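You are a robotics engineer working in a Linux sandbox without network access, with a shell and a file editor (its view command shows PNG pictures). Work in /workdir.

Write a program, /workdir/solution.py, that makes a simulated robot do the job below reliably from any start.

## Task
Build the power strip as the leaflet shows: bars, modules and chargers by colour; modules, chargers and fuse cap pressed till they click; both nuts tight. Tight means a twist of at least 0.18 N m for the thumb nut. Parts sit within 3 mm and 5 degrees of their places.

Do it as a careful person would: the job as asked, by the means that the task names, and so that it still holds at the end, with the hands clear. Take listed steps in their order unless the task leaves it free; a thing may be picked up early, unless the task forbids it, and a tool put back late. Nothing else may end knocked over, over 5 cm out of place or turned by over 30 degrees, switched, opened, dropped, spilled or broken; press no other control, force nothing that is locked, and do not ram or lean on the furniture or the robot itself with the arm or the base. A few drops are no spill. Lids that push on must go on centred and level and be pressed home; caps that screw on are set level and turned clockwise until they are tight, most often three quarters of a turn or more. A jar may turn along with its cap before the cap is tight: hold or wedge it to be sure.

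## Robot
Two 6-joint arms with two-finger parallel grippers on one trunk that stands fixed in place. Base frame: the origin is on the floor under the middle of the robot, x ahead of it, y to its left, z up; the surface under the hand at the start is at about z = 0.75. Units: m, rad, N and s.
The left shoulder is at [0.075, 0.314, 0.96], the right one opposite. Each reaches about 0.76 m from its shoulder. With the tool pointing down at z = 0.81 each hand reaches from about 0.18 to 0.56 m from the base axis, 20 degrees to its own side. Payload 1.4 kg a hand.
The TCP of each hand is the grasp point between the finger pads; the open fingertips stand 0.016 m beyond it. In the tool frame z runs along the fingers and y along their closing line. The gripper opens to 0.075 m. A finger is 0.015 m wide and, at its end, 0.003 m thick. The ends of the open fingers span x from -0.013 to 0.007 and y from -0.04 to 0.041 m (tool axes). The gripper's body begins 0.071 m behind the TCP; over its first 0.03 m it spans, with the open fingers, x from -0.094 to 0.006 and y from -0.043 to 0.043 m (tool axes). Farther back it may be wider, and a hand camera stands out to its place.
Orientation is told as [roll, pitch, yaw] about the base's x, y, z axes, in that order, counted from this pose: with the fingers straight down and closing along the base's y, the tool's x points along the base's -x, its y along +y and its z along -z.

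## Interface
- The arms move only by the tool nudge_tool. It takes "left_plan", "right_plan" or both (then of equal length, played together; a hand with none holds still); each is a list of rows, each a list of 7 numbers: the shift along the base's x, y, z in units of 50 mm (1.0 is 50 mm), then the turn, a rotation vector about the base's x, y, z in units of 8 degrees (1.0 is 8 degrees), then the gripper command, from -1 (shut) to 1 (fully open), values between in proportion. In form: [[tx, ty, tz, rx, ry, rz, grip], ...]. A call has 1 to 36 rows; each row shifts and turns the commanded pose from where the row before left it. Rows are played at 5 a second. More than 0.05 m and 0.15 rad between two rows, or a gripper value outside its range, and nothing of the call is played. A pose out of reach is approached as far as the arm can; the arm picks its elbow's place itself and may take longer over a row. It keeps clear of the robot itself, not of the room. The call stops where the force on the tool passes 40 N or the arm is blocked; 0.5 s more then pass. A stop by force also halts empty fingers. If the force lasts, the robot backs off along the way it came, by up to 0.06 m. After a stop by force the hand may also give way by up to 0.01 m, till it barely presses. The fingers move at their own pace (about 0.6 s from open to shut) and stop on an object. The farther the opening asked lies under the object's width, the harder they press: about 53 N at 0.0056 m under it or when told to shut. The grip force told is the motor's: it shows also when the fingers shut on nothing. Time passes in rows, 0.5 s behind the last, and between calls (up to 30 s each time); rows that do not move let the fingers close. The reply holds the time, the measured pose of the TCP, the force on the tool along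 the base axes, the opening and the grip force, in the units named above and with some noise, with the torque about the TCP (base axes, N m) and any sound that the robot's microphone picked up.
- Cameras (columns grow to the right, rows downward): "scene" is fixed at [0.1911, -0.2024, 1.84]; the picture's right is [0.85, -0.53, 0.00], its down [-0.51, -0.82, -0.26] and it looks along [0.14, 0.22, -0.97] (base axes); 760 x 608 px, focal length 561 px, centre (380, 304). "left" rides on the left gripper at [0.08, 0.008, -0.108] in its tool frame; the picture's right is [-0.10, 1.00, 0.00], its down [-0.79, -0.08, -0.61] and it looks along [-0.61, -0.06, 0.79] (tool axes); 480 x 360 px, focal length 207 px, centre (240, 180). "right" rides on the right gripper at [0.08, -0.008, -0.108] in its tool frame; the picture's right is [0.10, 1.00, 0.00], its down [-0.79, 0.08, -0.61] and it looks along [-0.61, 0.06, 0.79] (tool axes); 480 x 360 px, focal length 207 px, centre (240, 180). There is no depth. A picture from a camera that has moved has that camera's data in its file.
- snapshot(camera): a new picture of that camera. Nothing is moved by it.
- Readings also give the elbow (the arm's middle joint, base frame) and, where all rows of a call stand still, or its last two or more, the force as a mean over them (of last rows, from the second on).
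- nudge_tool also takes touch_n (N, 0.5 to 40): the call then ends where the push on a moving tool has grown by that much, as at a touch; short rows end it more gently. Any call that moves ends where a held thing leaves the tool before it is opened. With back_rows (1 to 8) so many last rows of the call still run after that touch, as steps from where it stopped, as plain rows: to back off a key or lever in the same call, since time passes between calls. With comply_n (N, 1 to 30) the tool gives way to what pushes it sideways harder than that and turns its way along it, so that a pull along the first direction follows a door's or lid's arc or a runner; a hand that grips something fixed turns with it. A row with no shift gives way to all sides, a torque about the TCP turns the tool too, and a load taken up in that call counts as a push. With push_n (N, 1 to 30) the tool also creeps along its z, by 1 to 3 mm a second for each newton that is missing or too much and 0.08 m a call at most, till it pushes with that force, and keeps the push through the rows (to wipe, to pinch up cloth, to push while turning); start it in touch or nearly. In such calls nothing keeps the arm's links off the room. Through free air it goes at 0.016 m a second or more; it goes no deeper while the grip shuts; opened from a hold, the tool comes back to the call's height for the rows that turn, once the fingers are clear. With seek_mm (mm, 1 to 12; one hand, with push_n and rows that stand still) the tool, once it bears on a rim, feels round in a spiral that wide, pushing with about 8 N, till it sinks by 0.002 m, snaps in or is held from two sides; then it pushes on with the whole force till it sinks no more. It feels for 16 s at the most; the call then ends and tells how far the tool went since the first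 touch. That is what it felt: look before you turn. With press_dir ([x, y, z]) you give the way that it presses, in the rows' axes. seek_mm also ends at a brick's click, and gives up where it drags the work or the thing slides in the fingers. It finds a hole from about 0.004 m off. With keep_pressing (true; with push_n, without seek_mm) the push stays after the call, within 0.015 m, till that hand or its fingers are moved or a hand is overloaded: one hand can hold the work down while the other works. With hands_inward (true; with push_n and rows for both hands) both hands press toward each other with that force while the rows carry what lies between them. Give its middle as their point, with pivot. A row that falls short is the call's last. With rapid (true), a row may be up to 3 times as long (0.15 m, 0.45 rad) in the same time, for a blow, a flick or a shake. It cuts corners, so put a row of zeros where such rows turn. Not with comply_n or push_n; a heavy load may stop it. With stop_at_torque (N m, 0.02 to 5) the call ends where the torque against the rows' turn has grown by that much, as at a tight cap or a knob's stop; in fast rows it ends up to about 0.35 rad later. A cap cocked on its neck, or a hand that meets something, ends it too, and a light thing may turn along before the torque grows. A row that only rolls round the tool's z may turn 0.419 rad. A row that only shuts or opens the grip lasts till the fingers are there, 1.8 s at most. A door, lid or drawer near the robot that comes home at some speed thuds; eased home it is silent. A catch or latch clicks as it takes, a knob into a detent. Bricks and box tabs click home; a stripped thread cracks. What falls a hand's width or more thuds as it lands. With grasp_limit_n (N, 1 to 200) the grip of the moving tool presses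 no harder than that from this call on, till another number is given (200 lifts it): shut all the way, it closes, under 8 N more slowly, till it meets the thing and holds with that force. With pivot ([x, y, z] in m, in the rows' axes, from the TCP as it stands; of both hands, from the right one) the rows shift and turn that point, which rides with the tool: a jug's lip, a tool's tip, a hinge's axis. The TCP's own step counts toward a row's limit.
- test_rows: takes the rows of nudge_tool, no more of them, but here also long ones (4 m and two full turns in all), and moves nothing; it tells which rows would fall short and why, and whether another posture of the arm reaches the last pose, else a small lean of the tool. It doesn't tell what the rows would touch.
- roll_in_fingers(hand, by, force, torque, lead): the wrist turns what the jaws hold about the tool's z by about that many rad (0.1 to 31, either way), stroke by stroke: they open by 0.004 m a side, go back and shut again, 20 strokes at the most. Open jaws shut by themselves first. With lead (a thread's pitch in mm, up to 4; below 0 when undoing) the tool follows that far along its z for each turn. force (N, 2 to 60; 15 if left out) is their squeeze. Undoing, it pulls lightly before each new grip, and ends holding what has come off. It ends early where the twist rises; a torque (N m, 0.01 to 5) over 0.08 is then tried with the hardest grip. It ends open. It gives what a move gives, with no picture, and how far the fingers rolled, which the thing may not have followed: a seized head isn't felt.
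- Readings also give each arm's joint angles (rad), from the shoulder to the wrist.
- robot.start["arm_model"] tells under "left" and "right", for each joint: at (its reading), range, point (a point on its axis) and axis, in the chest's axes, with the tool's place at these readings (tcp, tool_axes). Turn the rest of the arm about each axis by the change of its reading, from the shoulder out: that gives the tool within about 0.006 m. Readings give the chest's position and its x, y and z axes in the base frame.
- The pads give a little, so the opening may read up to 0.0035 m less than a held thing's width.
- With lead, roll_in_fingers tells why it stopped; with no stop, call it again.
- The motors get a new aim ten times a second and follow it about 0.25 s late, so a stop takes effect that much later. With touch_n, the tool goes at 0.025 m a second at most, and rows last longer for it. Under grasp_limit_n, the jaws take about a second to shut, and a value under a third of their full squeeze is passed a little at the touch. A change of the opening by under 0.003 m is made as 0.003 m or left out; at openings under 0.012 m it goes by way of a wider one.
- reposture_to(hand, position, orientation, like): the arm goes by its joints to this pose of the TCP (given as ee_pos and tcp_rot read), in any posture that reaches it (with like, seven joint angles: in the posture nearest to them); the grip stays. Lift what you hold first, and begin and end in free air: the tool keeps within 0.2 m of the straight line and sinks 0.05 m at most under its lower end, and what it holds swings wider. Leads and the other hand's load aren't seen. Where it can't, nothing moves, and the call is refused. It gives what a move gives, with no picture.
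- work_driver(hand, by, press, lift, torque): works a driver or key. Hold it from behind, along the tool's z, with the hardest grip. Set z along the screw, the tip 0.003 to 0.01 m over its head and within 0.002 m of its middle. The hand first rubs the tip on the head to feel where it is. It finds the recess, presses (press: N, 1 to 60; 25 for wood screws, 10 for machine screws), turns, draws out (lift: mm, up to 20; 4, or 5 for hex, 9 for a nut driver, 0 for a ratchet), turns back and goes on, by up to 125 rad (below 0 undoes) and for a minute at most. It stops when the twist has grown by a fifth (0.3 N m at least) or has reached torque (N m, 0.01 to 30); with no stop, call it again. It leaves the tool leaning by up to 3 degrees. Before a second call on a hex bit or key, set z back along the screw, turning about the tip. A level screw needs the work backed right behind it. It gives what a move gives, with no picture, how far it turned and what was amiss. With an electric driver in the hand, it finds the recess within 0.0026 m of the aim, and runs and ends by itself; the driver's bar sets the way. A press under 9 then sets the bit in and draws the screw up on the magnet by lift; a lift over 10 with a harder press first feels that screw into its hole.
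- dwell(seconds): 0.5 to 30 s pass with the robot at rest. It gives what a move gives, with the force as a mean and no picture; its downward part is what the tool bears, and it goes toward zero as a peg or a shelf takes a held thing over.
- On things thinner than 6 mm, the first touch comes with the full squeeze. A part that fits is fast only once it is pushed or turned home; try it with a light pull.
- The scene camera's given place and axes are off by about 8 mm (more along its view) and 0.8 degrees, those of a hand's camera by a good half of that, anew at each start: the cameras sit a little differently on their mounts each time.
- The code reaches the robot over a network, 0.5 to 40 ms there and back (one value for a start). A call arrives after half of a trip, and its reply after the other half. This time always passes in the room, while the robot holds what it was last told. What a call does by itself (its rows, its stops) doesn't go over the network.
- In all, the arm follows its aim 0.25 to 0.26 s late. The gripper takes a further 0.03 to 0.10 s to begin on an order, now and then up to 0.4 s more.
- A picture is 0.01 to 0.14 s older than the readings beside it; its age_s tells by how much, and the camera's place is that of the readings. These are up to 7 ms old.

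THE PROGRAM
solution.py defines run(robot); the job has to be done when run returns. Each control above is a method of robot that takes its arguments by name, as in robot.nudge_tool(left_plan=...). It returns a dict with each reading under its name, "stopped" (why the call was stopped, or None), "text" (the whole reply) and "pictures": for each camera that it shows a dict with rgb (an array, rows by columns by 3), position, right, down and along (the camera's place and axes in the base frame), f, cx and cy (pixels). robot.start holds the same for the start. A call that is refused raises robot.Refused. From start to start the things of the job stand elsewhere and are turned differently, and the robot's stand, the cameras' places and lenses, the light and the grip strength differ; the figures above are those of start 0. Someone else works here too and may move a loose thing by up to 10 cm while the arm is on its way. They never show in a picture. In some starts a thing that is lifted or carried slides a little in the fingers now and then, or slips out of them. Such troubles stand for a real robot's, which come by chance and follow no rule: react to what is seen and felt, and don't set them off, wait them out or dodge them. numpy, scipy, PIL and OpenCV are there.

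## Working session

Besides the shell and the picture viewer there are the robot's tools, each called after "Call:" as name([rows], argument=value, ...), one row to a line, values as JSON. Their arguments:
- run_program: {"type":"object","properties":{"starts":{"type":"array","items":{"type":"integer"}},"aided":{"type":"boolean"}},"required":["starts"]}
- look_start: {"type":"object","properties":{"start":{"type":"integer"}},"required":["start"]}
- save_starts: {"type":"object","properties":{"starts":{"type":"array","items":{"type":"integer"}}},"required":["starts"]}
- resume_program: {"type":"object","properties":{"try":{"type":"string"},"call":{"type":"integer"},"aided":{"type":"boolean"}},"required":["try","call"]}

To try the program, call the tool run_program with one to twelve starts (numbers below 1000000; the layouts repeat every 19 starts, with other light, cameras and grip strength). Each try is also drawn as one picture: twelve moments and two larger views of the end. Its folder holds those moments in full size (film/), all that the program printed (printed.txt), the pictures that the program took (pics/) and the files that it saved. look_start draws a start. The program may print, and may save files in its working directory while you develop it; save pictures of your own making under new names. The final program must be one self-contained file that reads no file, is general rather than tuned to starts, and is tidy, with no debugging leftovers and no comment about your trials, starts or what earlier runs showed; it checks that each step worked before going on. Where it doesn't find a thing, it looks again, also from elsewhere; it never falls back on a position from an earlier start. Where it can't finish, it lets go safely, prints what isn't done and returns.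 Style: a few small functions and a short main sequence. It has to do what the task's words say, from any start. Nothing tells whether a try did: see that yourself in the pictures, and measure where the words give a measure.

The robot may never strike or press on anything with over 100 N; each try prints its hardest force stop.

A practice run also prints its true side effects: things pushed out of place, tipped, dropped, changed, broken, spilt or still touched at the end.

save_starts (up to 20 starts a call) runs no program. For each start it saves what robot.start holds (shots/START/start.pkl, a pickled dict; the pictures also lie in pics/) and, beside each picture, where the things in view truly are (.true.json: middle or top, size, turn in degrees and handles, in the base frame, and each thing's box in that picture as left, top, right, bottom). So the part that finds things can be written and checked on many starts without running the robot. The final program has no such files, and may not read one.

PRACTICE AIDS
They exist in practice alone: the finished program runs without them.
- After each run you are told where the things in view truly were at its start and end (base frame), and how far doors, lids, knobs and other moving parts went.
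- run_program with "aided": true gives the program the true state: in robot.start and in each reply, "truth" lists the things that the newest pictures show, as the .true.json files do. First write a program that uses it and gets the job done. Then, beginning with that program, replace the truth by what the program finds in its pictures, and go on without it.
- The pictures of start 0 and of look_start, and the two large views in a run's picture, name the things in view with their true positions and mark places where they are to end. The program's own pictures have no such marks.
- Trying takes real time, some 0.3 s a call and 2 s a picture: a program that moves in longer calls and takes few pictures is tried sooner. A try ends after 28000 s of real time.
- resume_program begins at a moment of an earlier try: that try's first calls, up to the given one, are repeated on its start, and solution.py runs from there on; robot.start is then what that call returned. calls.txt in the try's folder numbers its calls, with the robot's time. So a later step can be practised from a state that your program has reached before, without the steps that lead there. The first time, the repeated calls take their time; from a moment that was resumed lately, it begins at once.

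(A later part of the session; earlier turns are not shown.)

Call:
run_program(starts=[230,231,232,233,234,235,236,237,238,239])

```text
start 230: the program ran to its end; ended at 1740 s after 1295 calls; force stops 0; side effects: none; picture: runs/063_start230/film.png
truly, at the start (base frame, m): strip chassis middle [0.388, -0.029, 0.784], turned -87.0 degrees; brown bus bar middle [0.496, 0.162, 0.761], turned -87.0 degrees; green bus bar middle [0.529, 0.164, 0.761], turned -87.0 degrees; blue bus bar middle [0.463, 0.16, 0.761], turned -87.0 degrees; module deck middle [0.541, -0.195, 0.766], turned -94.0 degrees; face plate middle [0.253, -0.08, 0.764], turned -82.0 degrees; end block middle [0.358, -0.256, 0.761], turned -93.0 degrees; end block middle [0.331, -0.453, 0.76], turned 4.0 degrees; cartridge fuse middle [0.398, 0.307, 0.769], turned -87.0 degrees; fuse module middle [0.246, 0.267, 0.766], turned -74.0 degrees; lamp module middle [0.314, 0.272, 0.765], turned -81.0 degrees; white socket module middle [0.227, 0.366, 0.764], turned 22.0 degrees; red socket module middle [0.399, 0.227, 0.764], turned -87.0 degrees; blue socket module middle [0.248, 0.178, 0.764], turned 59.0 degrees; usb module middle [0.414, 0.467, 0.764], turned 73.0 degrees; thumb nut middle [0.296, -0.369, 0.758], turned -33.0 degrees
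truly, at the end (base frame, m): strip chassis middle [0.388, -0.029, 0.784], turned -87.0 degrees; module deck middle [0.387, -0.028, 0.782], turned -87.0 degrees; face plate middle [0.387, -0.028, 0.805], turned -87.0 degrees; end block middle [0.379, 0.143, 0.793], turned -87.0 degrees; end block middle [0.396, -0.2, 0.793], turned 93.0 degrees; fuse module middle [0.381, 0.097, 0.799], turned -87.0 degrees; lamp module middle [0.384, 0.047, 0.799], turned -87.0 degrees; white socket module middle [0.386, -0.003, 0.797], turned -87.0 degrees; red socket module middle [0.389, -0.053, 0.797], turned -87.0 degrees; blue socket module middle [0.391, -0.103, 0.797], turned -87.0 degrees; usb module middle [0.394, -0.153, 0.797], turned -87.0 degrees; thumb nut middle [0.396, -0.201, 0.815], turned 12.0 degrees; thumb nut middle [0.379, 0.143, 0.815], turned -124.0 degrees; fuse cap middle [0.381, 0.097, 0.823], turned 4.0 degrees; white test charger middle [0.386, -0.004, 0.825], turned -87.0 degrees; red test charger middle [0.389, -0.053, 0.825], turned -86.0 degrees
left 0 []

start 231: the program ran to its end; ended at 1899 s after 1271 calls; force stops 0; side effects: none; picture: runs/063_start231/film.png
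truly, at the start (base frame, m): strip chassis middle [0.438, 0.021, 0.784], turned -87.0 degrees; brown bus bar middle [0.546, 0.212, 0.761], turned -87.0 degrees; green bus bar middle [0.61, 0.211, 0.751], turned -87.0 degrees; blue bus bar middle [0.513, 0.21, 0.761], turned -87.0 degrees; module deck middle [0.567, -0.182, 0.766], turned -87.0 degrees; face plate middle [0.303, 0.011, 0.764], turned -85.0 degrees; end block middle [0.323, -0.413, 0.76], turned -152.0 degrees; end block middle [0.485, -0.289, 0.76], turned -168.0 degrees; cartridge fuse middle [0.448, 0.357, 0.769], turned -87.0 degrees; fuse module middle [0.372, 0.393, 0.766], turned -97.0 degrees; lamp module middle [0.371, 0.267, 0.765], turned -87.0 degrees; white socket module middle [0.275, 0.397, 0.764], turned 56.0 degrees; red socket module middle [0.443, 0.289, 0.764], turned -91.0 degrees; blue socket module middle [0.3, 0.26, 0.764], turned -51.0 degrees; usb module middle [0.449, 0.505, 0.764], turned 151.0 degrees; thumb nut middle [0.349, -0.251, 0.758], turned 94.0 degrees
truly, at the end (base frame, m): strip chassis middle [0.438, 0.021, 0.784], turned -87.0 degrees; module deck middle [0.438, 0.022, 0.782], turned -87.0 degrees; face plate middle [0.438, 0.021, 0.805], turned -87.0 degrees; end block middle [0.446, -0.15, 0.793], turned -87.0 degrees; end block middle [0.428, 0.194, 0.793], turned 94.0 degrees; fuse module middle [0.431, 0.147, 0.799], turned -87.0 degrees; lamp module middle [0.434, 0.097, 0.799], turned -87.0 degrees; white socket module middle [0.436, 0.047, 0.797], turned -87.0 degrees; red socket module middle [0.439, -0.003, 0.797], turned -87.0 degrees; blue socket module middle [0.442, -0.053, 0.797], turned -87.0 degrees; usb module middle [0.444, -0.103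, 0.797], turned 93.0 degrees; thumb nut middle [0.429, 0.193, 0.815], turned 115.0 degrees; thumb nut middle [0.447, -0.15, 0.815], turned -156.0 degrees; fuse cap middle [0.431, 0.147, 0.823], turned 48.0 degrees; white test charger middle [0.436, 0.047, 0.825], turned -87.0 degrees; red test charger middle [0.439, -0.003, 0.825], turned -86.0 degrees
green bar: the hand cannot get there
white module: the arm was stopped
end block: the arm was stopped
white charger: the hand cannot get there
left 0 []

start 232: the program ran to its end; ended at 1802 s after 1246 calls; force stops 0; side effects: none; picture: runs/063_start232/film.png
truly, at the start (base frame, m): strip chassis middle [0.384, 0.123, 0.784], turned -88.0 degrees; brown bus bar middle [0.496, 0.312, 0.761], turned -87.0 degrees; green bus bar middle [0.529, 0.314, 0.761], turned -87.0 degrees; blue bus bar middle [0.463, 0.31, 0.761], turned -87.0 degrees; module deck middle [0.56, -0.044, 0.766], turned -86.0 degrees; face plate middle [0.276, 0.113, 0.764], turned -84.0 degrees; end block middle [0.258, -0.125, 0.76], turned 9.0 degrees; end block middle [0.323, -0.195, 0.76], turned -4.0 degrees; cartridge fuse middle [0.398, 0.457, 0.769], turned -87.0 degrees; fuse module middle [0.318, 0.441, 0.766], turned -169.0 degrees; lamp module middle [0.325, 0.373, 0.765], turned -92.0 degrees; white socket module middle [0.219, 0.55, 0.764], turned 151.0 degrees; red socket module middle [0.399, 0.367, 0.764], turned -81.0 degrees; blue socket module middle [0.246, 0.394, 0.764], turned -170.0 degrees; usb module middle [0.471, 0.631, 0.764], turned -97.0 degrees; thumb nut middle [0.436, -0.174, 0.758], turned -150.0 degrees
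truly, at the end (base frame, m): strip chassis middle [0.384, 0.123, 0.784], turned -88.0 degrees; module deck middle [0.383, 0.123, 0.782], turned -88.0 degrees; face plate middle [0.383, 0.122, 0.805], turned -88.0 degrees; end block middle [0.377, 0.294, 0.793], turned -88.0 degrees; end block middle [0.39, -0.049, 0.793], turned 92.0 degrees; fuse module middle [0.378, 0.248, 0.799], turned 92.0 degrees; lamp module middle [0.38, 0.198, 0.799], turned 92.0 degrees; white socket module middle [0.382, 0.148, 0.797], turned 93.0 degrees; red socket module middle [0.384, 0.098, 0.797], turned 92.0 degrees; blue socket module middle [0.386, 0.048, 0.797], turned -88.0 degrees; usb module middle [0.388, -0.002, 0.797], turned 92.0 degrees; thumb nut middle [0.377, 0.295, 0.815], turned -3.0 degrees; thumb nut middle [0.39, -0.049, 0.815], turned 69.0 degrees; fuse cap middle [0.378, 0.248, 0.823], turned 40.0 degrees; white test charger middle [0.382, 0.148, 0.826], turned -88.0 degrees; red test charger middle [0.384, 0.098, 0.825], turned 93.0 degrees
left 0 []

start 233: the program ran to its end; ended at 1924 s after 1343 calls; force stops 0; side effects: none; picture: runs/063_start233/film.png
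truly, at the start (base frame, m): strip chassis middle [0.538, -0.079, 0.784], turned -87.0 degrees; brown bus bar middle [0.646, 0.112, 0.761], turned -87.0 degrees; green bus bar middle [0.679, 0.114, 0.761], turned -87.0 degrees; blue bus bar middle [0.613, 0.11, 0.761], turned -87.0 degrees; module deck middle [0.673, -0.248, 0.766], turned -88.0 degrees; face plate middle [0.423, -0.085, 0.764], turned -87.0 degrees; end block middle [0.402, -0.357, 0.76], turned -92.0 degrees; end block middle [0.398, -0.433, 0.76], turned 42.0 degrees; cartridge fuse middle [0.548, 0.257, 0.769], turned -87.0 degrees; fuse module middle [0.496, 0.29, 0.766], turned -111.0 degrees; lamp module middle [0.473, 0.183, 0.765], turned -71.0 degrees; white socket module middle [0.397, 0.284, 0.764], turned 43.0 degrees; red socket module middle [0.547, 0.161, 0.764], turned 5.0 degrees; blue socket module middle [0.397, 0.194, 0.764], turned -111.0 degrees; usb module middle [0.4, 0.362, 0.764], turned -99.0 degrees; thumb nut middle [0.663, -0.521, 0.758], turned 106.0 degrees
truly, at the end (base frame, m): strip chassis middle [0.537, -0.079, 0.784], turned -87.0 degrees; brown bus bar middle [0.518, -0.081, 0.767], turned -87.0 degrees; module deck middle [0.537, -0.079, 0.782], turned -87.0 degrees; face plate middle [0.536, -0.078, 0.805], turned 93.0 degrees; end block middle [0.528, 0.093, 0.793], turned 93.0 degrees; end block middle [0.546, -0.251, 0.793], turned -87.0 degrees; fuse module middle [0.531, 0.046, 0.799], turned -87.0 degrees; lamp module middle [0.533, -0.004, 0.799], turned -87.0 degrees; white socket module middle [0.536, -0.054, 0.797], turned 93.0 degrees; red socket module middle [0.538, -0.104, 0.797], turned 93.0 degrees; blue socket module middle [0.541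, -0.154, 0.797], turned -88.0 degrees; usb module middle [0.543, -0.204, 0.797], turned -87.0 degrees; thumb nut middle [0.527, 0.093, 0.815], turned 133.0 degrees; thumb nut middle [0.546, -0.251, 0.815], turned 100.0 degrees; fuse cap middle [0.531, 0.046, 0.823], turned 160.0 degrees; white test charger middle [0.536, -0.054, 0.825], turned -87.0 degrees
end block: it is not where it was
left 0 []

start 234: the program ran to its end; ended at 1810 s after 1236 calls; force stops 0; side effects: none; picture: runs/063_start234/film.png
truly, at the start (base frame, m): strip chassis middle [0.438, 0.021, 0.784], turned -87.0 degrees; brown bus bar middle [0.546, 0.212, 0.761], turned -87.0 degrees; green bus bar middle [0.606, 0.211, 0.759], turned -89.0 degrees; blue bus bar middle [0.513, 0.21, 0.761], turned -87.0 degrees; module deck middle [0.557, -0.144, 0.766], turned -83.0 degrees; face plate middle [0.323, 0.015, 0.764], turned -87.0 degrees; end block middle [0.451, -0.485, 0.76], turned -149.0 degrees; end block middle [0.305, -0.223, 0.76], turned -1.0 degrees; cartridge fuse middle [0.448, 0.357, 0.769], turned -87.0 degrees; fuse module middle [0.356, 0.341, 0.766], turned -71.0 degrees; lamp module middle [0.388, 0.265, 0.765], turned -84.0 degrees; white socket module middle [0.336, 0.429, 0.764], turned -20.0 degrees; red socket module middle [0.452, 0.285, 0.764], turned -81.0 degrees; blue socket module middle [0.289, 0.273, 0.764], turned -93.0 degrees; usb module middle [0.308, 0.506, 0.764], turned 92.0 degrees; thumb nut middle [0.529, -0.38, 0.758], turned 32.0 degrees
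truly, at the end (base frame, m): strip chassis middle [0.438, 0.021, 0.784], turned -87.0 degrees; module deck middle [0.438, 0.021, 0.782], turned -87.0 degrees; face plate middle [0.437, 0.022, 0.805], turned -87.0 degrees; end block middle [0.445, -0.15, 0.793], turned -88.0 degrees; end block middle [0.429, 0.193, 0.793], turned 93.0 degrees; fuse module middle [0.432, 0.146, 0.799], turned -87.0 degrees; lamp module middle [0.434, 0.096, 0.799], turned -87.0 degrees; white socket module middle [0.437, 0.046, 0.797], turned -87.0 degrees; red socket module middle [0.439, -0.004, 0.797], turned -88.0 degrees; blue socket module middle [0.441, -0.054, 0.797], turned -88.0 degrees; usb module middle [0.444, -0.104, 0.797], turned -88.0 degrees; thumb nut middle [0.446, -0.151, 0.815], turned 28.0 degrees; thumb nut middle [0.43, 0.193, 0.815], turned 70.0 degrees; fuse cap middle [0.432, 0.146, 0.823], turned 1.0 degrees; white test charger middle [0.436, 0.046, 0.825], turned -86.0 degrees; red test charger middle [0.439, -0.004, 0.825], turned -86.0 degrees
white module: the arm was stopped
left 0 []

start 235: the program ran to its end; ended at 1963 s after 1408 calls; force stops 0; side effects: none; picture: runs/063_start235/film.png
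truly, at the start (base frame, m): strip chassis middle [0.329, 0.059, 0.784], turned 95.0 degrees; brown bus bar middle [0.446, 0.262, 0.761], turned -87.0 degrees; green bus bar middle [0.508, 0.271, 0.751], turned -84.0 degrees; blue bus bar middle [0.413, 0.26, 0.761], turned -87.0 degrees; module deck middle [0.468, -0.128, 0.766], turned -90.0 degrees; face plate middle [0.205, 0.063, 0.764], turned -84.0 degrees; end block middle [0.411, -0.397, 0.76], turned 22.0 degrees; end block middle [0.33, -0.439, 0.76], turned -177.0 degrees; cartridge fuse middle [0.348, 0.407, 0.769], turned -87.0 degrees; fuse module middle [0.279, 0.428, 0.766], turned -88.0 degrees; lamp module middle [0.287, 0.339, 0.765], turned -89.0 degrees; white socket module middle [0.184, 0.451, 0.764], turned -32.0 degrees; red socket module middle [0.35, 0.302, 0.764], turned 4.0 degrees; blue socket module middle [0.189, 0.339, 0.764], turned -72.0 degrees; usb module middle [0.416, 0.461, 0.764], turned -100.0 degrees; thumb nut middle [0.381, -0.219, 0.758], turned -110.0 degrees
truly, at the end (base frame, m): strip chassis middle [0.329, 0.059, 0.784], turned 95.0 degrees; module deck middle [0.329, 0.058, 0.782], turned 95.0 degrees; face plate middle [0.329, 0.058, 0.805], turned -85.0 degrees; end block middle [0.314, 0.23, 0.793], turned 95.0 degrees; end block middle [0.344, -0.112, 0.793], turned -85.0 degrees; fuse module middle [0.339, -0.066, 0.799], turned 95.0 degrees; lamp module middle [0.335, -0.017, 0.799], turned 95.0 degrees; white socket module middle [0.331, 0.033, 0.797], turned -86.0 degrees; red socket module middle [0.327, 0.083, 0.797], turned -85.0 degrees; blue socket module middle [0.323, 0.133, 0.797], turned 95.0 degrees; usb module middle [0.319, 0.183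, 0.797], turned -85.0 degrees; thumb nut middle [0.315, 0.23, 0.815], turned -129.0 degrees; thumb nut middle [0.343, -0.113, 0.815], turned -157.0 degrees; fuse cap middle [0.339, -0.066, 0.823], turned -97.0 degrees; white test charger middle [0.33, 0.033, 0.825], turned -85.0 degrees; red test charger middle [0.327, 0.084, 0.825], turned 94.0 degrees
left 0 []

start 236: the program ran to its end; ended at 2029 s after 1435 calls; force stops 0; side effects: none; picture: runs/063_start236/film.png
truly, at the start (base frame, m): strip chassis middle [0.427, -0.088, 0.784], turned -88.0 degrees; brown bus bar middle [0.546, 0.112, 0.761], turned -87.0 degrees; green bus bar middle [0.579, 0.114, 0.761], turned -87.0 degrees; blue bus bar middle [0.513, 0.11, 0.761], turned -87.0 degrees; module deck middle [0.567, -0.282, 0.766], turned -87.0 degrees; face plate middle [0.33, -0.116, 0.764], turned -87.0 degrees; end block middle [0.341, -0.373, 0.76], turned -89.0 degrees; end block middle [0.342, -0.489, 0.76], turned 102.0 degrees; fuse module middle [0.464, 0.335, 0.766], turned -10.0 degrees; lamp module middle [0.371, 0.169, 0.765], turned -89.0 degrees; white socket module middle [0.312, 0.247, 0.764], turned -11.0 degrees; red socket module middle [0.436, 0.19, 0.764], turned -90.0 degrees; blue socket module middle [0.308, 0.12, 0.764], turned -93.0 degrees; usb module middle [0.263, 0.359, 0.764], turned -96.0 degrees; thumb nut middle [0.659, -0.349, 0.758], turned -83.0 degrees; thumb nut middle [0.499, -0.553, 0.758], turned -93.0 degrees
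truly, at the end (base frame, m): strip chassis middle [0.427, -0.088, 0.784], turned -88.0 degrees; brown bus bar middle [0.408, -0.09, 0.767], turned -88.0 degrees; module deck middle [0.428, -0.088, 0.782], turned -89.0 degrees; face plate middle [0.428, -0.087, 0.805], turned -89.0 degrees; end block middle [0.423, 0.084, 0.793], turned 91.0 degrees; end block middle [0.431, -0.26, 0.793], turned -89.0 degrees; fuse module middle [0.425, 0.037, 0.799], turned -88.0 degrees; lamp module middle [0.426, -0.013, 0.799], turned -89.0 degrees; white socket module middle [0.427, -0.063, 0.797], turned 91.0 degrees; red socket module middle [0.428, -0.113, 0.797], turned -89.0 degrees; blue socket module middle [0.43, -0.163, 0.797], turned -89.0 degrees; usb module middle [0.431, -0.213, 0.797], turned 91.0 degrees; thumb nut middle [0.423, 0.084, 0.815], turned -32.0 degrees; thumb nut middle [0.432, -0.26, 0.815], turned -86.0 degrees; fuse cap middle [0.425, 0.037, 0.823], turned -5.0 degrees; white test charger middle [0.427, -0.063, 0.825], turned -88.0 degrees
end block: the arm was stopped
end block: the arm was stopped
end block: the arm was stopped
left 0 []

start 237: the program ran to its end; ended at 1755 s after 1242 calls; force stops 0; side effects: none; picture: runs/063_start237/film.png
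truly, at the start (base frame, m): strip chassis middle [0.476, 0.035, 0.784], turned -87.0 degrees; brown bus bar middle [0.596, 0.212, 0.761], turned -87.0 degrees; green bus bar middle [0.636, 0.21, 0.761], turned -87.0 degrees; blue bus bar middle [0.563, 0.21, 0.761], turned -87.0 degrees; module deck middle [0.624, -0.187, 0.766], turned -91.0 degrees; face plate middle [0.373, 0.015, 0.764], turned -87.0 degrees; end block middle [0.377, -0.221, 0.76], turned -59.0 degrees; end block middle [0.372, -0.405, 0.76], turned -64.0 degrees; cartridge fuse middle [0.498, 0.357, 0.769], turned -87.0 degrees; fuse module middle [0.387, 0.356, 0.766], turned -93.0 degrees; lamp module middle [0.425, 0.292, 0.765], turned -88.0 degrees; white socket module middle [0.442, 0.433, 0.764], turned 121.0 degrees; red socket module middle [0.505, 0.311, 0.765], turned 74.0 degrees; blue socket module middle [0.355, 0.273, 0.764], turned -95.0 degrees; usb module middle [0.573, 0.496, 0.764], turned 81.0 degrees; thumb nut middle [0.542, -0.282, 0.758], turned 87.0 degrees
truly, at the end (base frame, m): strip chassis middle [0.477, 0.035, 0.784], turned -87.0 degrees; module deck middle [0.476, 0.035, 0.782], turned -87.0 degrees; face plate middle [0.476, 0.034, 0.805], turned -87.0 degrees; end block middle [0.468, 0.207, 0.793], turned -87.0 degrees; end block middle [0.485, -0.136, 0.793], turned 93.0 degrees; fuse module middle [0.469, 0.159, 0.799], turned -87.0 degrees; lamp module middle [0.472, 0.109, 0.799], turned -87.0 degrees; white socket module middle [0.475, 0.059, 0.797], turned 93.0 degrees; red socket module middle [0.477, 0.01, 0.797], turned -87.0 degrees; blue socket module middle [0.48, -0.04, 0.797], turned 93.0 degrees; usb module middle [0.483, -0.09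, 0.797], turned -87.0 degrees; thumb nut middle [0.468, 0.207, 0.815], turned 132.0 degrees; thumb nut middle [0.485, -0.137, 0.815], turned 155.0 degrees; fuse cap middle [0.469, 0.159, 0.823], turned 28.0 degrees; white test charger middle [0.475, 0.06, 0.825], turned -87.0 degrees; red test charger middle [0.477, 0.01, 0.825], turned -87.0 degrees
left 0 []

start 238: the program ran to its end; ended at 1820 s after 1217 calls; force stops 0; side effects: none; picture: runs/063_start238/film.png
truly, at the start (base frame, m): strip chassis middle [0.488, 0.121, 0.784], turned -87.0 degrees; brown bus bar middle [0.596, 0.312, 0.761], turned -87.0 degrees; green bus bar middle [0.678, 0.267, 0.759], turned -99.0 degrees; blue bus bar middle [0.563, 0.31, 0.761], turned -87.0 degrees; module deck middle [0.622, -0.085, 0.766], turned -90.0 degrees; face plate middle [0.372, 0.109, 0.764], turned -86.0 degrees; end block middle [0.389, -0.133, 0.76], turned -92.0 degrees; end block middle [0.39, -0.351, 0.76], turned -104.0 degrees; cartridge fuse middle [0.498, 0.457, 0.769], turned -87.0 degrees; fuse module middle [0.435, 0.49, 0.766], turned -44.0 degrees; lamp module middle [0.412, 0.399, 0.765], turned -67.0 degrees; white socket module middle [0.337, 0.458, 0.764], turned -25.0 degrees; red socket module middle [0.51, 0.398, 0.764], turned 1.0 degrees; blue socket module middle [0.341, 0.384, 0.764], turned -90.0 degrees; usb module middle [0.331, 0.593, 0.764], turned -124.0 degrees; thumb nut middle [0.463, -0.107, 0.758], turned -19.0 degrees
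truly, at the end (base frame, m): strip chassis middle [0.488, 0.121, 0.784], turned -87.0 degrees; module deck middle [0.488, 0.121, 0.782], turned -87.0 degrees; face plate middle [0.489, 0.121, 0.805], turned -87.0 degrees; end block middle [0.48, 0.293, 0.793], turned -88.0 degrees; end block middle [0.496, -0.051, 0.793], turned -88.0 degrees; fuse module middle [0.482, 0.246, 0.799], turned -88.0 degrees; lamp module middle [0.485, 0.196, 0.799], turned -88.0 degrees; white socket module middle [0.487, 0.146, 0.797], turned -88.0 degrees; red socket module middle [0.489, 0.096, 0.797], turned -88.0 degrees; blue socket module middle [0.492, 0.046, 0.797], turned 93.0 degrees; usb module middle [0.494, -0.004, 0.797], turned 92.0 degrees; thumb nut middle [0.48, 0.293, 0.815], turned 115.0 degrees; thumb nut middle [0.496, -0.05, 0.815], turned -67.0 degrees; fuse cap middle [0.482, 0.246, 0.823], turned -135.0 degrees; white test charger middle [0.487, 0.146, 0.825], turned -87.0 degrees; red test charger middle [0.489, 0.097, 0.826], turned 93.0 degrees
left 0 []

start 239: the program ran to its end; ended at 1805 s after 1286 calls; force stops 0; side effects: none; picture: runs/063_start239/film.png
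truly, at the start (base frame, m): strip chassis middle [0.488, -0.029, 0.784], turned -87.0 degrees; brown bus bar middle [0.68, 0.112, 0.759], turned -88.0 degrees; green bus bar middle [0.629, 0.165, 0.761], turned -80.0 degrees; blue bus bar middle [0.563, 0.16, 0.761], turned -87.0 degrees; module deck middle [0.616, -0.274, 0.766], turned -84.0 degrees; face plate middle [0.347, -0.028, 0.764], turned -84.0 degrees; end block middle [0.368, -0.294, 0.76], turned -134.0 degrees; end block middle [0.424, -0.548, 0.76], turned -125.0 degrees; cartridge fuse middle [0.498, 0.307, 0.769], turned -87.0 degrees; fuse module middle [0.436, 0.329, 0.766], turned -80.0 degrees; lamp module middle [0.403, 0.233, 0.765], turned -87.0 degrees; white socket module middle [0.337, 0.323, 0.764], turned -88.0 degrees; red socket module middle [0.487, 0.21, 0.764], turned -87.0 degrees; blue socket module middle [0.34, 0.212, 0.764], turned -82.0 degrees; usb module middle [0.503, 0.438, 0.764], turned -11.0 degrees; thumb nut middle [0.526, -0.317, 0.758], turned -160.0 degrees
truly, at the end (base frame, m): strip chassis middle [0.487, -0.028, 0.784], turned -87.0 degrees; brown bus bar middle [0.469, -0.03, 0.767], turned -87.0 degrees; module deck middle [0.488, -0.029, 0.782], turned -87.0 degrees; face plate middle [0.487, -0.029, 0.805], turned -87.0 degrees; end block middle [0.479, 0.143, 0.793], turned -87.0 degrees; end block middle [0.495, -0.201, 0.793], turned -87.0 degrees; fuse module middle [0.482, 0.096, 0.799], turned -87.0 degrees; lamp module middle [0.484, 0.046, 0.799], turned -88.0 degrees; white socket module middle [0.487, -0.004, 0.797], turned 93.0 degrees; red socket module middle [0.489, -0.054, 0.797], turned -87.0 degrees; blue socket module middle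 [0.491, -0.104, 0.797], turned -87.0 degrees; usb module middle [0.494, -0.154, 0.797], turned -87.0 degrees; thumb nut middle [0.496, -0.2, 0.815], turned -173.0 degrees; thumb nut middle [0.479, 0.143, 0.815], turned -122.0 degrees; fuse cap middle [0.482, 0.096, 0.823], turned 177.0 degrees; white test charger middle [0.487, -0.005, 0.825], turned -87.0 degrees
grey module: it is not where it was
left 0 []
```

```bash
cd /workdir; ./sm 063; df -h . | tail -1
```

```text
== 230 L2 #1295: broBA:h1 greBA:h1:[-2.6 -0.4 0.6 0.3 -0.2 0.1] bluBA:h1:[-3.9 -0.2 -0.4 0.9 -0.5 -0.1] DE blaMO:s22 greMO:s22 whiMO:s22 redMO:s22 bluMO:s14 greMO:s14 endBL endBL facPL thuNU:h3:24/-0.02 thuNU:h1:24/-0.06 FU fusCA:s14 whiCH:h1:s22 redCH:h1:s22 bluCH:s22
== 231 L3 #1271: broBA:h1 greBA <<green bar: the hand cannot get there>> bluBA DE blaMO:s22 greMO:s22 whiMO {#370 7 (left hand): the held thing left the tool; the commanded pose is now the } <<white module: the arm was stopped>>:s22 redMO:s22 bluMO:s22 greMO:s22 endBL endBL {#609 7 (right hand): the held thing left the tool; the commanded pose is now the} <<end block: the arm was stopped>> facPL thuNU:24/-0.02 thuNU:24/0.05 FU:h1 fusCA:h1:s22 whiCH <<white charger: the hand cannot get there>>:s22 redCH:s22 bluCH:s22
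== 232 L4 #1246: broBA greBA bluBA DE blaMO:s22 greMO:s22 whiMO:h1:s22 redMO:s22 bluMO:s22 greMO:s22 endBL endBL facPL thuNU:24/0.01 thuNU:24/-0.04 FU fusCA:s22 whiCH:s22:[ 3. -0.8 -1.4 1.4 -0.2 -1. ] redCH:s22 bluCH:h1:s29
== 233 L5 #1343: broBA greBA:h1 bluBA:h2 DE blaMO:h1:s22 greMO:s22 whiMO:s22 redMO:s22 bluMO:s22 greMO:s22 endBL <<end block: it is not where it was>> endBL:h1 facPL thuNU:h1:24/0.02 thuNU:24/0.01 FU:h1 fusCA:s14 whiCH:s22 redCH:h1:s22 bluCH:h1:s22
== 234 L6 #1236: broBA greBA:h2:[-4.3 -0.1 0.4 1.2 -0.5 -0.1] bluBA DE blaMO:s22 greMO:s22 whiMO {#372 6 (left hand): the held thing left the tool; the commanded pose is now the } <<white module: the arm was stopped>>:s22 redMO:s22 bluMO:s22 greMO:s22 endBL endBL facPL:h1 thuNU:24/-0.01 thuNU:23/-0.08 FU fusCA:h1:s22 whiCH:s22 redCH:h1:s22 bluCH:s22
== 235 L7 #1408: broBA greBA bluBA DE greMO:s22 bluMO:s22 redMO:s22 whiMO:s22 greMO:s22 blaMO:s22 endBL endBL:h1 facPL thuNU:24/0.03 thuNU:24/-0.01 FU:h2 fusCA:h5:NOSNAP:h3:s22 bluCH:h1:s22 redCH:s22 whiCH:h1:s22
== 236 L8 #1435: broBA greBA bluBA DE blaMO:s22 greMO:s22 whiMO:s22 redMO:s22 bluMO:s22 greMO:s22 endBL:h2 endBL {#567 18 (right hand): the held thing left the tool; the commanded pose is now th} <<end block: the arm was stopped>> {#596 6 (right hand): the held thing left the tool; the commanded pose is now the} <<end block: the arm was stopped>> {#625 24 (right hand): the held thing left the tool; the commanded pose is now th} <<end block: the arm was stopped>> facPL thuNU:24/-0.03 thuNU:23/-0.03 FU:h2 fusCA:h4:NOSNAP:h4:s14 whiCH:s22 redCH:h5:s22 bluCH:s22
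== 237 L9 #1242: broBA greBA bluBA DE blaMO:s22 greMO:s22 whiMO:s22 redMO:s22 bluMO:s22 greMO:s22 endBL endBL facPL thuNU:h1:24/-0.02 thuNU:23/0.0 FU fusCA:h3:NOSNAP:h3:s14 whiCH:s22 redCH:s22 bluCH:s22
== 238 L10 #1217: broBA greBA bluBA:h1 DE blaMO:s22 greMO:s22 whiMO:s22 redMO:s22 bluMO:s22 greMO:s22 endBL endBL facPL:h1 thuNU:24/-0.06 thuNU:23/0.04 FU fusCA:s22 whiCH:s22 redCH:h2:s29:[-3.2 -0.2 0.4 0.7 0.1 0.9] bluCH:s22
== 239 L11 #1286: broBA:h2 greBA:h1 bluBA DE blaMO:s22 greMO <<grey module: it is not where it was>>:s22 whiMO:s22 redMO:s22 bluMO:s22 greMO:s22 endBL endBL facPL thuNU:24/0.02 thuNU:23/-0.01 FU fusCA:s14 whiCH:s22 redCH:h5:s22 bluCH:s22
/dev/vda        252G   49G   33G  61% /
```

```bash
cd /workdir; ./st 063_start236 '^#555 ' 150 'shot|^see|miss|route|KEEP|TRUE' 170
```

```text
#555 676.1 r 28 at [340. -487.4 813.4] lag [-1.2 -1.1 3.3] F [1.2 -1.1 -0.2] w 75.0
#557 677.4 r 3 at [338.4 -488.4 793.5] lag [-1.2 0.5 -0.6] F [0.7 0.1 0.1] w 69.9
#558 678.3 r 2 at [339.5 -490.2 792.8] lag [0.7 -0.6 1.1] F [0.4 0.7 0.2] w 69.9
#560 679.6 r 3 at [337.8 -488.6 771.3] lag [-0.3 0.8 -0.4] F [1. -0.2 0.7] w 69.9
#561 680.5 r 2 at [339.1 -489.6 771.3] lag [0.6 -0.7 1.4] F [-0.4 0.3 0.3] w 69.9
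#563 681.8 r 2 {G: 200} at [339.8 -491.1 771. ] lag [-0.2 0. 1.5] F [-0.3 -0.2 0.9] w 55.5
#564 683.7 r 7 at [340.6 -491.6 800.9] lag [0.9 -1.1 5.8] F [0.6 0.2 -0.4] w 55.5
in hand [0.8 -0. -0.6 0.2 0.6 0. ] 0.0555
#567 687.9 r 28 at [402.4 -356.2 845.8] lag [0.2 -0.1 0.4] F [-0.1 -0. -0.2] w 0.0 stopped in row 18 (right hand): the held thing left the tool
TROUBLE end block: the arm was stopped
#568 689.9 r 2 {G: 200} at [402.4 -356.2 845.8] lag [0.3 0.1 0.4] F [-0.2 0.1 0.1] w 15.0
#569 691.5 r 5 at [401.8 -356. 890.5] lag [1.5 -0.8 3.5] F [-0.8 0.2 -0.6] w 15.0
#570 694.0 r 9 at [407.2 -271.9 902.4] lag [-0.5 -0.2 0.7] F [-2.6 -0.4 -0.4] w 74.9
#572 696.4 r 9 at [445.6 -443.7 926.2] lag [0.5 1.1 -1.6] F [-2. 0.9 -0.5] w 74.9
#574 699.4 r 12 at [292.6 -448.1 922.9] lag [-0.5 -1.8 1.5] F [1.6 -0.9 0.3] w 74.9
#576 702.8 r 14 at [296.8 -242.3 937.3] lag [-2. 0.3 1.6] F [1.2 -0.1 0.3] w 74.9
discover end block [0.93, 0.01, 0.01, 0.01, 0.01]
discover end block [0.68, 0.68, 0.56, 0.03, 0.03]
discover end block [0.78, 0.78, 0.03, 0.02, 0.01]
discover end block [0.76, 0.76, 0.72, 0.72, 0.66]
discover end block [0.87, 0.87, 0.73, 0.73, 0.69]
guess end block [402. -356.5 770.5] [-0. 0. 1.] 0.0054
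guess end block [402. -356.5 770.5] [-0. 0. 1.] -0.0163
guess end block [402. -356.5 770.5] [-0. 0. 1.] -0.0016
guess end block [320. -402.5 750.1] [0. 0. 1.] 0.9466
guess end block [302.5 -422.5 778. ] [0. 1. 0.] 0.2723
guess end block [314.9 -406.8 778. ] [0. 1. 0.] 0.2707
guess end block [315. -407.5 778. ] [0. 1. 0.] 0.2719
guess end block [303.8 -424. 778. ] [0. 1. 0.] 0.2704
guess end block [317.5 -367.5 778. ] [0. 1. 0.] 0.4473
guess end block [299.8 -376.7 778. ] [0. 1. 0.] 0.3332
guess end block [322.5 -402.5 767. ] [-1. 0. 0.] 0.579
guess end block [303.7 -409.5 767. ] [-1. 0. 0.] 0.5587
guess end block [305. -407.5 767. ] [-1. 0. 0.] 0.5383
guess end block [324.6 -403.4 767. ] [-1. 0. 0.] 0.5918
guess end block [310. -410. 794.] [0. 1. 0.] 0.2429
guess end block [298.8 -426.5 794. ] [0. 1. 0.] 0.2429
guess end block [300. -427.5 794. ] [0. 1. 0.] 0.2429
guess end block [308.2 -409.3 794. ] [0. 1. 0.] 0.3001
guess end block [475. -412.5 794. ] [0. 1. 0.] 0.0861
guess end block [455.7 -407.3 794. ] [0. 1. 0.] 0.056
guess end block [455. -407.5 794. ] [0. 1. 0.] 0.0215
guess end block [473.9 -414.1 794. ] [0. 1. 0.] 0.0577
guess end block [300. -385. 794.] [0. 1. 0.] 0.3027
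guess end block [318.4 -377.1 794. ] [0. 1. 0.] 0.2999
guess end block [300. -415. 823.] [0. 1. 0.] 0.2664
guess end block [285.1 -428.3 823. ] [0. 1. 0.] 0.2809
guess end block [285. -427.5 823. ] [0. 1. 0.] 0.2432
guess end block [300.9 -415.3 823. ] [0. 1. 0.] 0.2834
guess end block [440. -412.5 823. ] [0. 1. 0.] 0.158
guess end block [458.9 -419.1 823. ] [0. 1. 0.] 0.147
guess end block [460. -420. 823.] [0. 1. 0.] 0.0032
guess end block [440.7 -414.8 823. ] [0. 1. 0.] 0.1497
guess end block [386.8 -362.6 791.4] [0. 1. 0.1] 0.0396
guess end block [319.6 -402.9 750.5] [-0. 0. 1.] 0.9204
guess end block [319.6 -402.9 750.6] [-0. 0. 1.] 0.9204
guess end block [319.5 -403. 750.7] [0. -0. 1.] 0.9204
guess end block [487.7 -393.7 754.4] [0.8 0.1 0.6] 0.1173
guess end block [319.6 -402.8 750.5] [-0. 0. 1.] 0.923
guess end block [318.9 -402.3 750.4] [-0.1 0.1 1. ] 0.9335
guess end block [451.3 -400.7 793.6] [-0.4 -0.7 0.6] 0.2035
#578 735.9 r 13 at [319.3 -398.7 817.7] lag [-1.9 -1.6 0.2] F [0.1 -0. 0.6] w 74.9
#580 737.8 r 6 at [318.2 -403.4 820.2] lag [-0. 0.6 1.1] F [-0.5 0.1 -0.1] w 74.9
#582 741.0 r 13 at [316.6 -403.8 820.6] lag [0.4 0. 1.5] F [0.9 -0.8 -0.7] w 74.9
guess end block [320.1 -403. 750. ] [-0. -0. 1.] 0.9391
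guess end block [320.5 -402.9 750.8] [0. 0. 1.] 0.9363
way end block 6.5866 [(1, 16, 2)] 2 2
#584 750.7 r 7 at [322.2 -403.6 814.5] lag [0.6 -2.1 0.2] F [-1.3 0.6 0.1] w 74.9
#586 751.9 r 3 at [318. -404.4 793.4] lag [-0.5 0.4 -1. ] F [0.9 0.3 -0.1] w 69.9
#587 752.9 r 2 at [320.2 -405.2 794.8] lag [1.5 -0.7 1.1] F [0.6 0. -0.1] w 69.9
#588 753.8 r 2 at [320.2 -403.6 793.9] lag [-1.4 0.8 -0.6] F [0.2 -0.1 0.2] w 69.9
#590 754.9 r 3 at [318.9 -403.2 770.4] lag [-1.5 1.3 -0.8] F [0.7 0.7 0. ] w 69.9
#592 756.7 r 2 {G: 200} at [318.1 -403.8 770.4] lag [-1.2 1. -0.3] F [0.3 -0.2 1.8] w 55.5
#593 758.6 r 7 at [318.5 -403.3 800.5] lag [1.6 -1.4 3.6] F [0.2 -0.1 -1.6] w 55.5
in hand [-1. -0.2 -1.1 0.9 -0.7 -0.1] 0.0555
#596 760.3 r 16 at [372.8 -363. 827.6] lag [0.3 0.1 0.1] F [0.6 0.1 -0.1] w 0.0 stopped in row 6 (right hand): the held thing left the tool
TROUBLE end block: the arm was stopped
#597 762.4 r 2 {G: 200} at [372.8 -363. 827.6] lag [0.3 0.2 0.1] F [0. 0.1 0.1] w 15.0
#598 763.9 r 5 at [372.1 -362.7 871.4] lag [2.3 -0.7 4.2] F [0.1 -1.1 -0.6] w 15.0
#599 766.7 r 11 at [411.2 -296.4 934.4] lag [1.7 0.3 -0.6] F [-2.4 0. -0.7] w 74.7
#601 769.5 r 11 at [422.4 -481.8 909.5] lag [1.1 -1.1 -1.3] F [-0.4 0.3 0.2] w 74.7
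#603 771.9 r 9 at [281.3 -454.7 938.1] lag [-0.2 -0.7 1.4] F [1.3 -0.4 0.2] w 74.7
#605 775.5 r 15 at [307.6 -233.2 930.9] lag [-0.2 0.5 2.6] F [1.6 0.1 0.5] w 74.7
discover end block [0.94, 0.01, 0.01, 0.01, 0.01]
discover end block [0.76, 0.76, 0.46, 0.02, 0.02]
discover end block [0.83, 0.82, 0.02, 0.02, 0.01]
discover end block [0.86, 0.86, 0.73, 0.73, 0.48]
discover end block [0.87, 0.87, 0.63, 0.62, 0.59]
guess end block [373.8 -361.8 770.1] [0. -0. 1.] 0.0865
guess end block [373.8 -361.8 770.1] [0. -0. 1.] 0.0756
guess end block [373.8 -361.8 770.1] [0. -0. 1.] 0.8725
guess end block [350. -382.5 750.1] [0. 0. 1.] 0.9695
guess end block [337.5 -400. 778. ] [0. 1. 0.] 0.2229
guess end block [355.9 -392.1 778. ] [0. 1. 0.] 0.2362
guess end block [355. -392.5 778. ] [0. 1. 0.] 0.2351
guess end block [337.3 -401.7 778. ] [0. 1. 0.] 0.2348
guess end block [340. -392.5 767. ] [-1. 0. 0.] 0.5743
guess end block [356.3 -380.9 767. ] [-1. 0. 0.] 0.5744
guess end block [357.5 -382.5 767. ] [-1. 0. 0.] 0.5672
guess end block [340.6 -393.1 767. ] [-1. 0. 0.] 0.4957
guess end block [337.5 -410. 794. ] [0. 1. 0.] 0.3106
guess end block [353.4 -397.8 794. ] [0. 1. 0.] 0.1721
guess end block [355. -397.5 794. ] [0. 1. 0.] 0.2055
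guess end block [340.1 -410.8 794. ] [0. 1. 0.] 0.3774
guess end block [472.5 -392.5 794. ] [0. 1. 0.] 0.0933
guess end block [455. -382.8 794. ] [0. 1. 0.] 0.0412
guess end block [455. -382.5 794. ] [0. 1. 0.] 0.0597
guess end block [471.7 -393.5 794. ] [0. 1. 0.] 0.0999
guess end block [337.5 -425. 823. ] [0. 1. 0.] 0.3344
guess end block [349.9 -409.3 823. ] [0. 1. 0.] 0.1096
guess end block [352.5 -410. 823. ] [0. 1. 0.] 0.0841
guess end block [337.6 -423.3 823. ] [0. 1. 0.] 0.0588
guess end block [351.1 -381.7 749.1] [0. -0. 1.] 0.9517
guess end block [350.7 -381.5 749. ] [-0. -0. 1.] 0.9517
guess end block [350.7 -380.9 748.5] [0. 0. 1.] 0.9493
guess end block [489.5 -399.2 754.1] [0.2 0.8 0.5] 0.1114
guess end block [350.3 -384.6 751.3] [-0.3 -0.2 0.9] 0.9406
#607 808.5 r 12 at [349.8 -377. 818.7] lag [-1.5 -2.3 -0.4] F [0.3 -0.2 0.1] w 74.7
#609 810.5 r 7 at [348.7 -383.3 820.8] lag [2.2 1. 0.1] F [-1.2 0.2 -0.4] w 74.7
#611 814.0 r 14 at [348.2 -383.9 821. ] lag [-0.2 1.7 -2.8] F [0.1 -0.3 0.7] w 74.7
guess end block [350.6 -381.4 749.9] [0. 0. 1.] 0.9598
guess end block [349.9 -381.4 750.5] [-0. 0. 1.] 0.9586
way end block 9.7027 [(1, 48, 1)] 2 3
#613 827.9 r 29 at [349.4 -380. 811.7] lag [-0.5 -1.2 -1.2] F [-0.4 0.3 0.7] w 74.7
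#615 829.2 r 3 at [350. -381.1 792.7] lag [-0.9 0.3 -1.7] F [0.4 0.4 0.8] w 69.7
#617 830.3 r 2 at [349.5 -382.3 791.8] lag [1.2 -0.8 1.6] F [0.5 0. 0.6] w 69.7
#618 831.5 r 3 at [349.4 -383. 770.3] lag [-0.8 0.8 -1.4] F [-1.2 -0.6 -0.7] w 69.7
#619 832.4 r 2 at [350.3 -381.7 770.7] lag [1.9 1.2 1.2] F [-0.2 -0.1 0.8] w 69.7
#621 834.3 r 2 {G: 200} at [351.1 -381.4 770.2] lag [1.5 0.9 1.1] F [-0.4 0.1 0.3] w 55.5
#622 836.2 r 7 at [350.1 -382.1 801.4] lag [3.6 -0.4 3. ] F [-1. 0.1 -1.3] w 55.5
in hand [-0.2 -0. 0. -0.6 0.3 0.1] 0.0555
#625 841.6 r 42 at [360.6 -318.9 837.5] lag [0. 0. 0.] F [0.7 -0.2 -0. ] w 0.0 stopped in row 24 (right hand): the held thing left the tool
TROUBLE end block: the arm was stopped
#626 843.6 r 2 {G: 200} at [360.6 -318.8 837.5] lag [0. -0.2 0. ] F [0.9 -0.2 0.1] w 15.0
#627 845.1 r 5 at [359.2 -316.5 882.3] lag [2.6 -1.7 3.2] F [-0.3 -0.4 -1.2] w 15.0
#628 847.6 r 9 at [427.6 -268. 902.7] lag [-0.3 0.6 -0.6] F [-2. -0.5 -0.3] w 75.0
#630 850.4 r 11 at [294.3 -258.3 907.3] lag [0.9 -1.3 -0.3] F [1.2 0.1 0.1] w 75.0
#632 853.4 r 12 at [282.4 -441.1 924.9] lag [1.5 -2.3 1.7] F [-1.1 0.5 -0.6] w 75.0
#634 856.6 r 13 at [435.7 -487.4 903. ] lag [1.5 -2.5 -0.6] F [-1.6 1.2 -0.4] w 75.0
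discover end block [0.82, 0.01, 0.01, 0.01, 0.01]
discover end block [0.57, 0.57, 0.54, 0.28, 0.02]
discover end block [0.7, 0.69, 0.58, 0.01, 0.01]
discover end block [0.7, 0.7, 0.56, 0.56, 0.55]
discover end block [0.8, 0.8, 0.71, 0.71, 0.7]
guess end block [361.4 -319.1 767.3] [-0. -0. 1.] 0.2293
guess end block [361.4 -319.1 767.3] [-0. -0. 1.] 0.4603
guess end block [361.4 -319.1 767.3] [-0. -0. 1.] 0.8666
guess end block [377.5 -322.5 750.1] [0. 0. 1.] 0.5849
guess end block [382.5 -327.5 778. ] [0. 1. 0.] 0.2689
guess end block [368. -313.8 778. ] [0. 1. 0.] 0.3801
```

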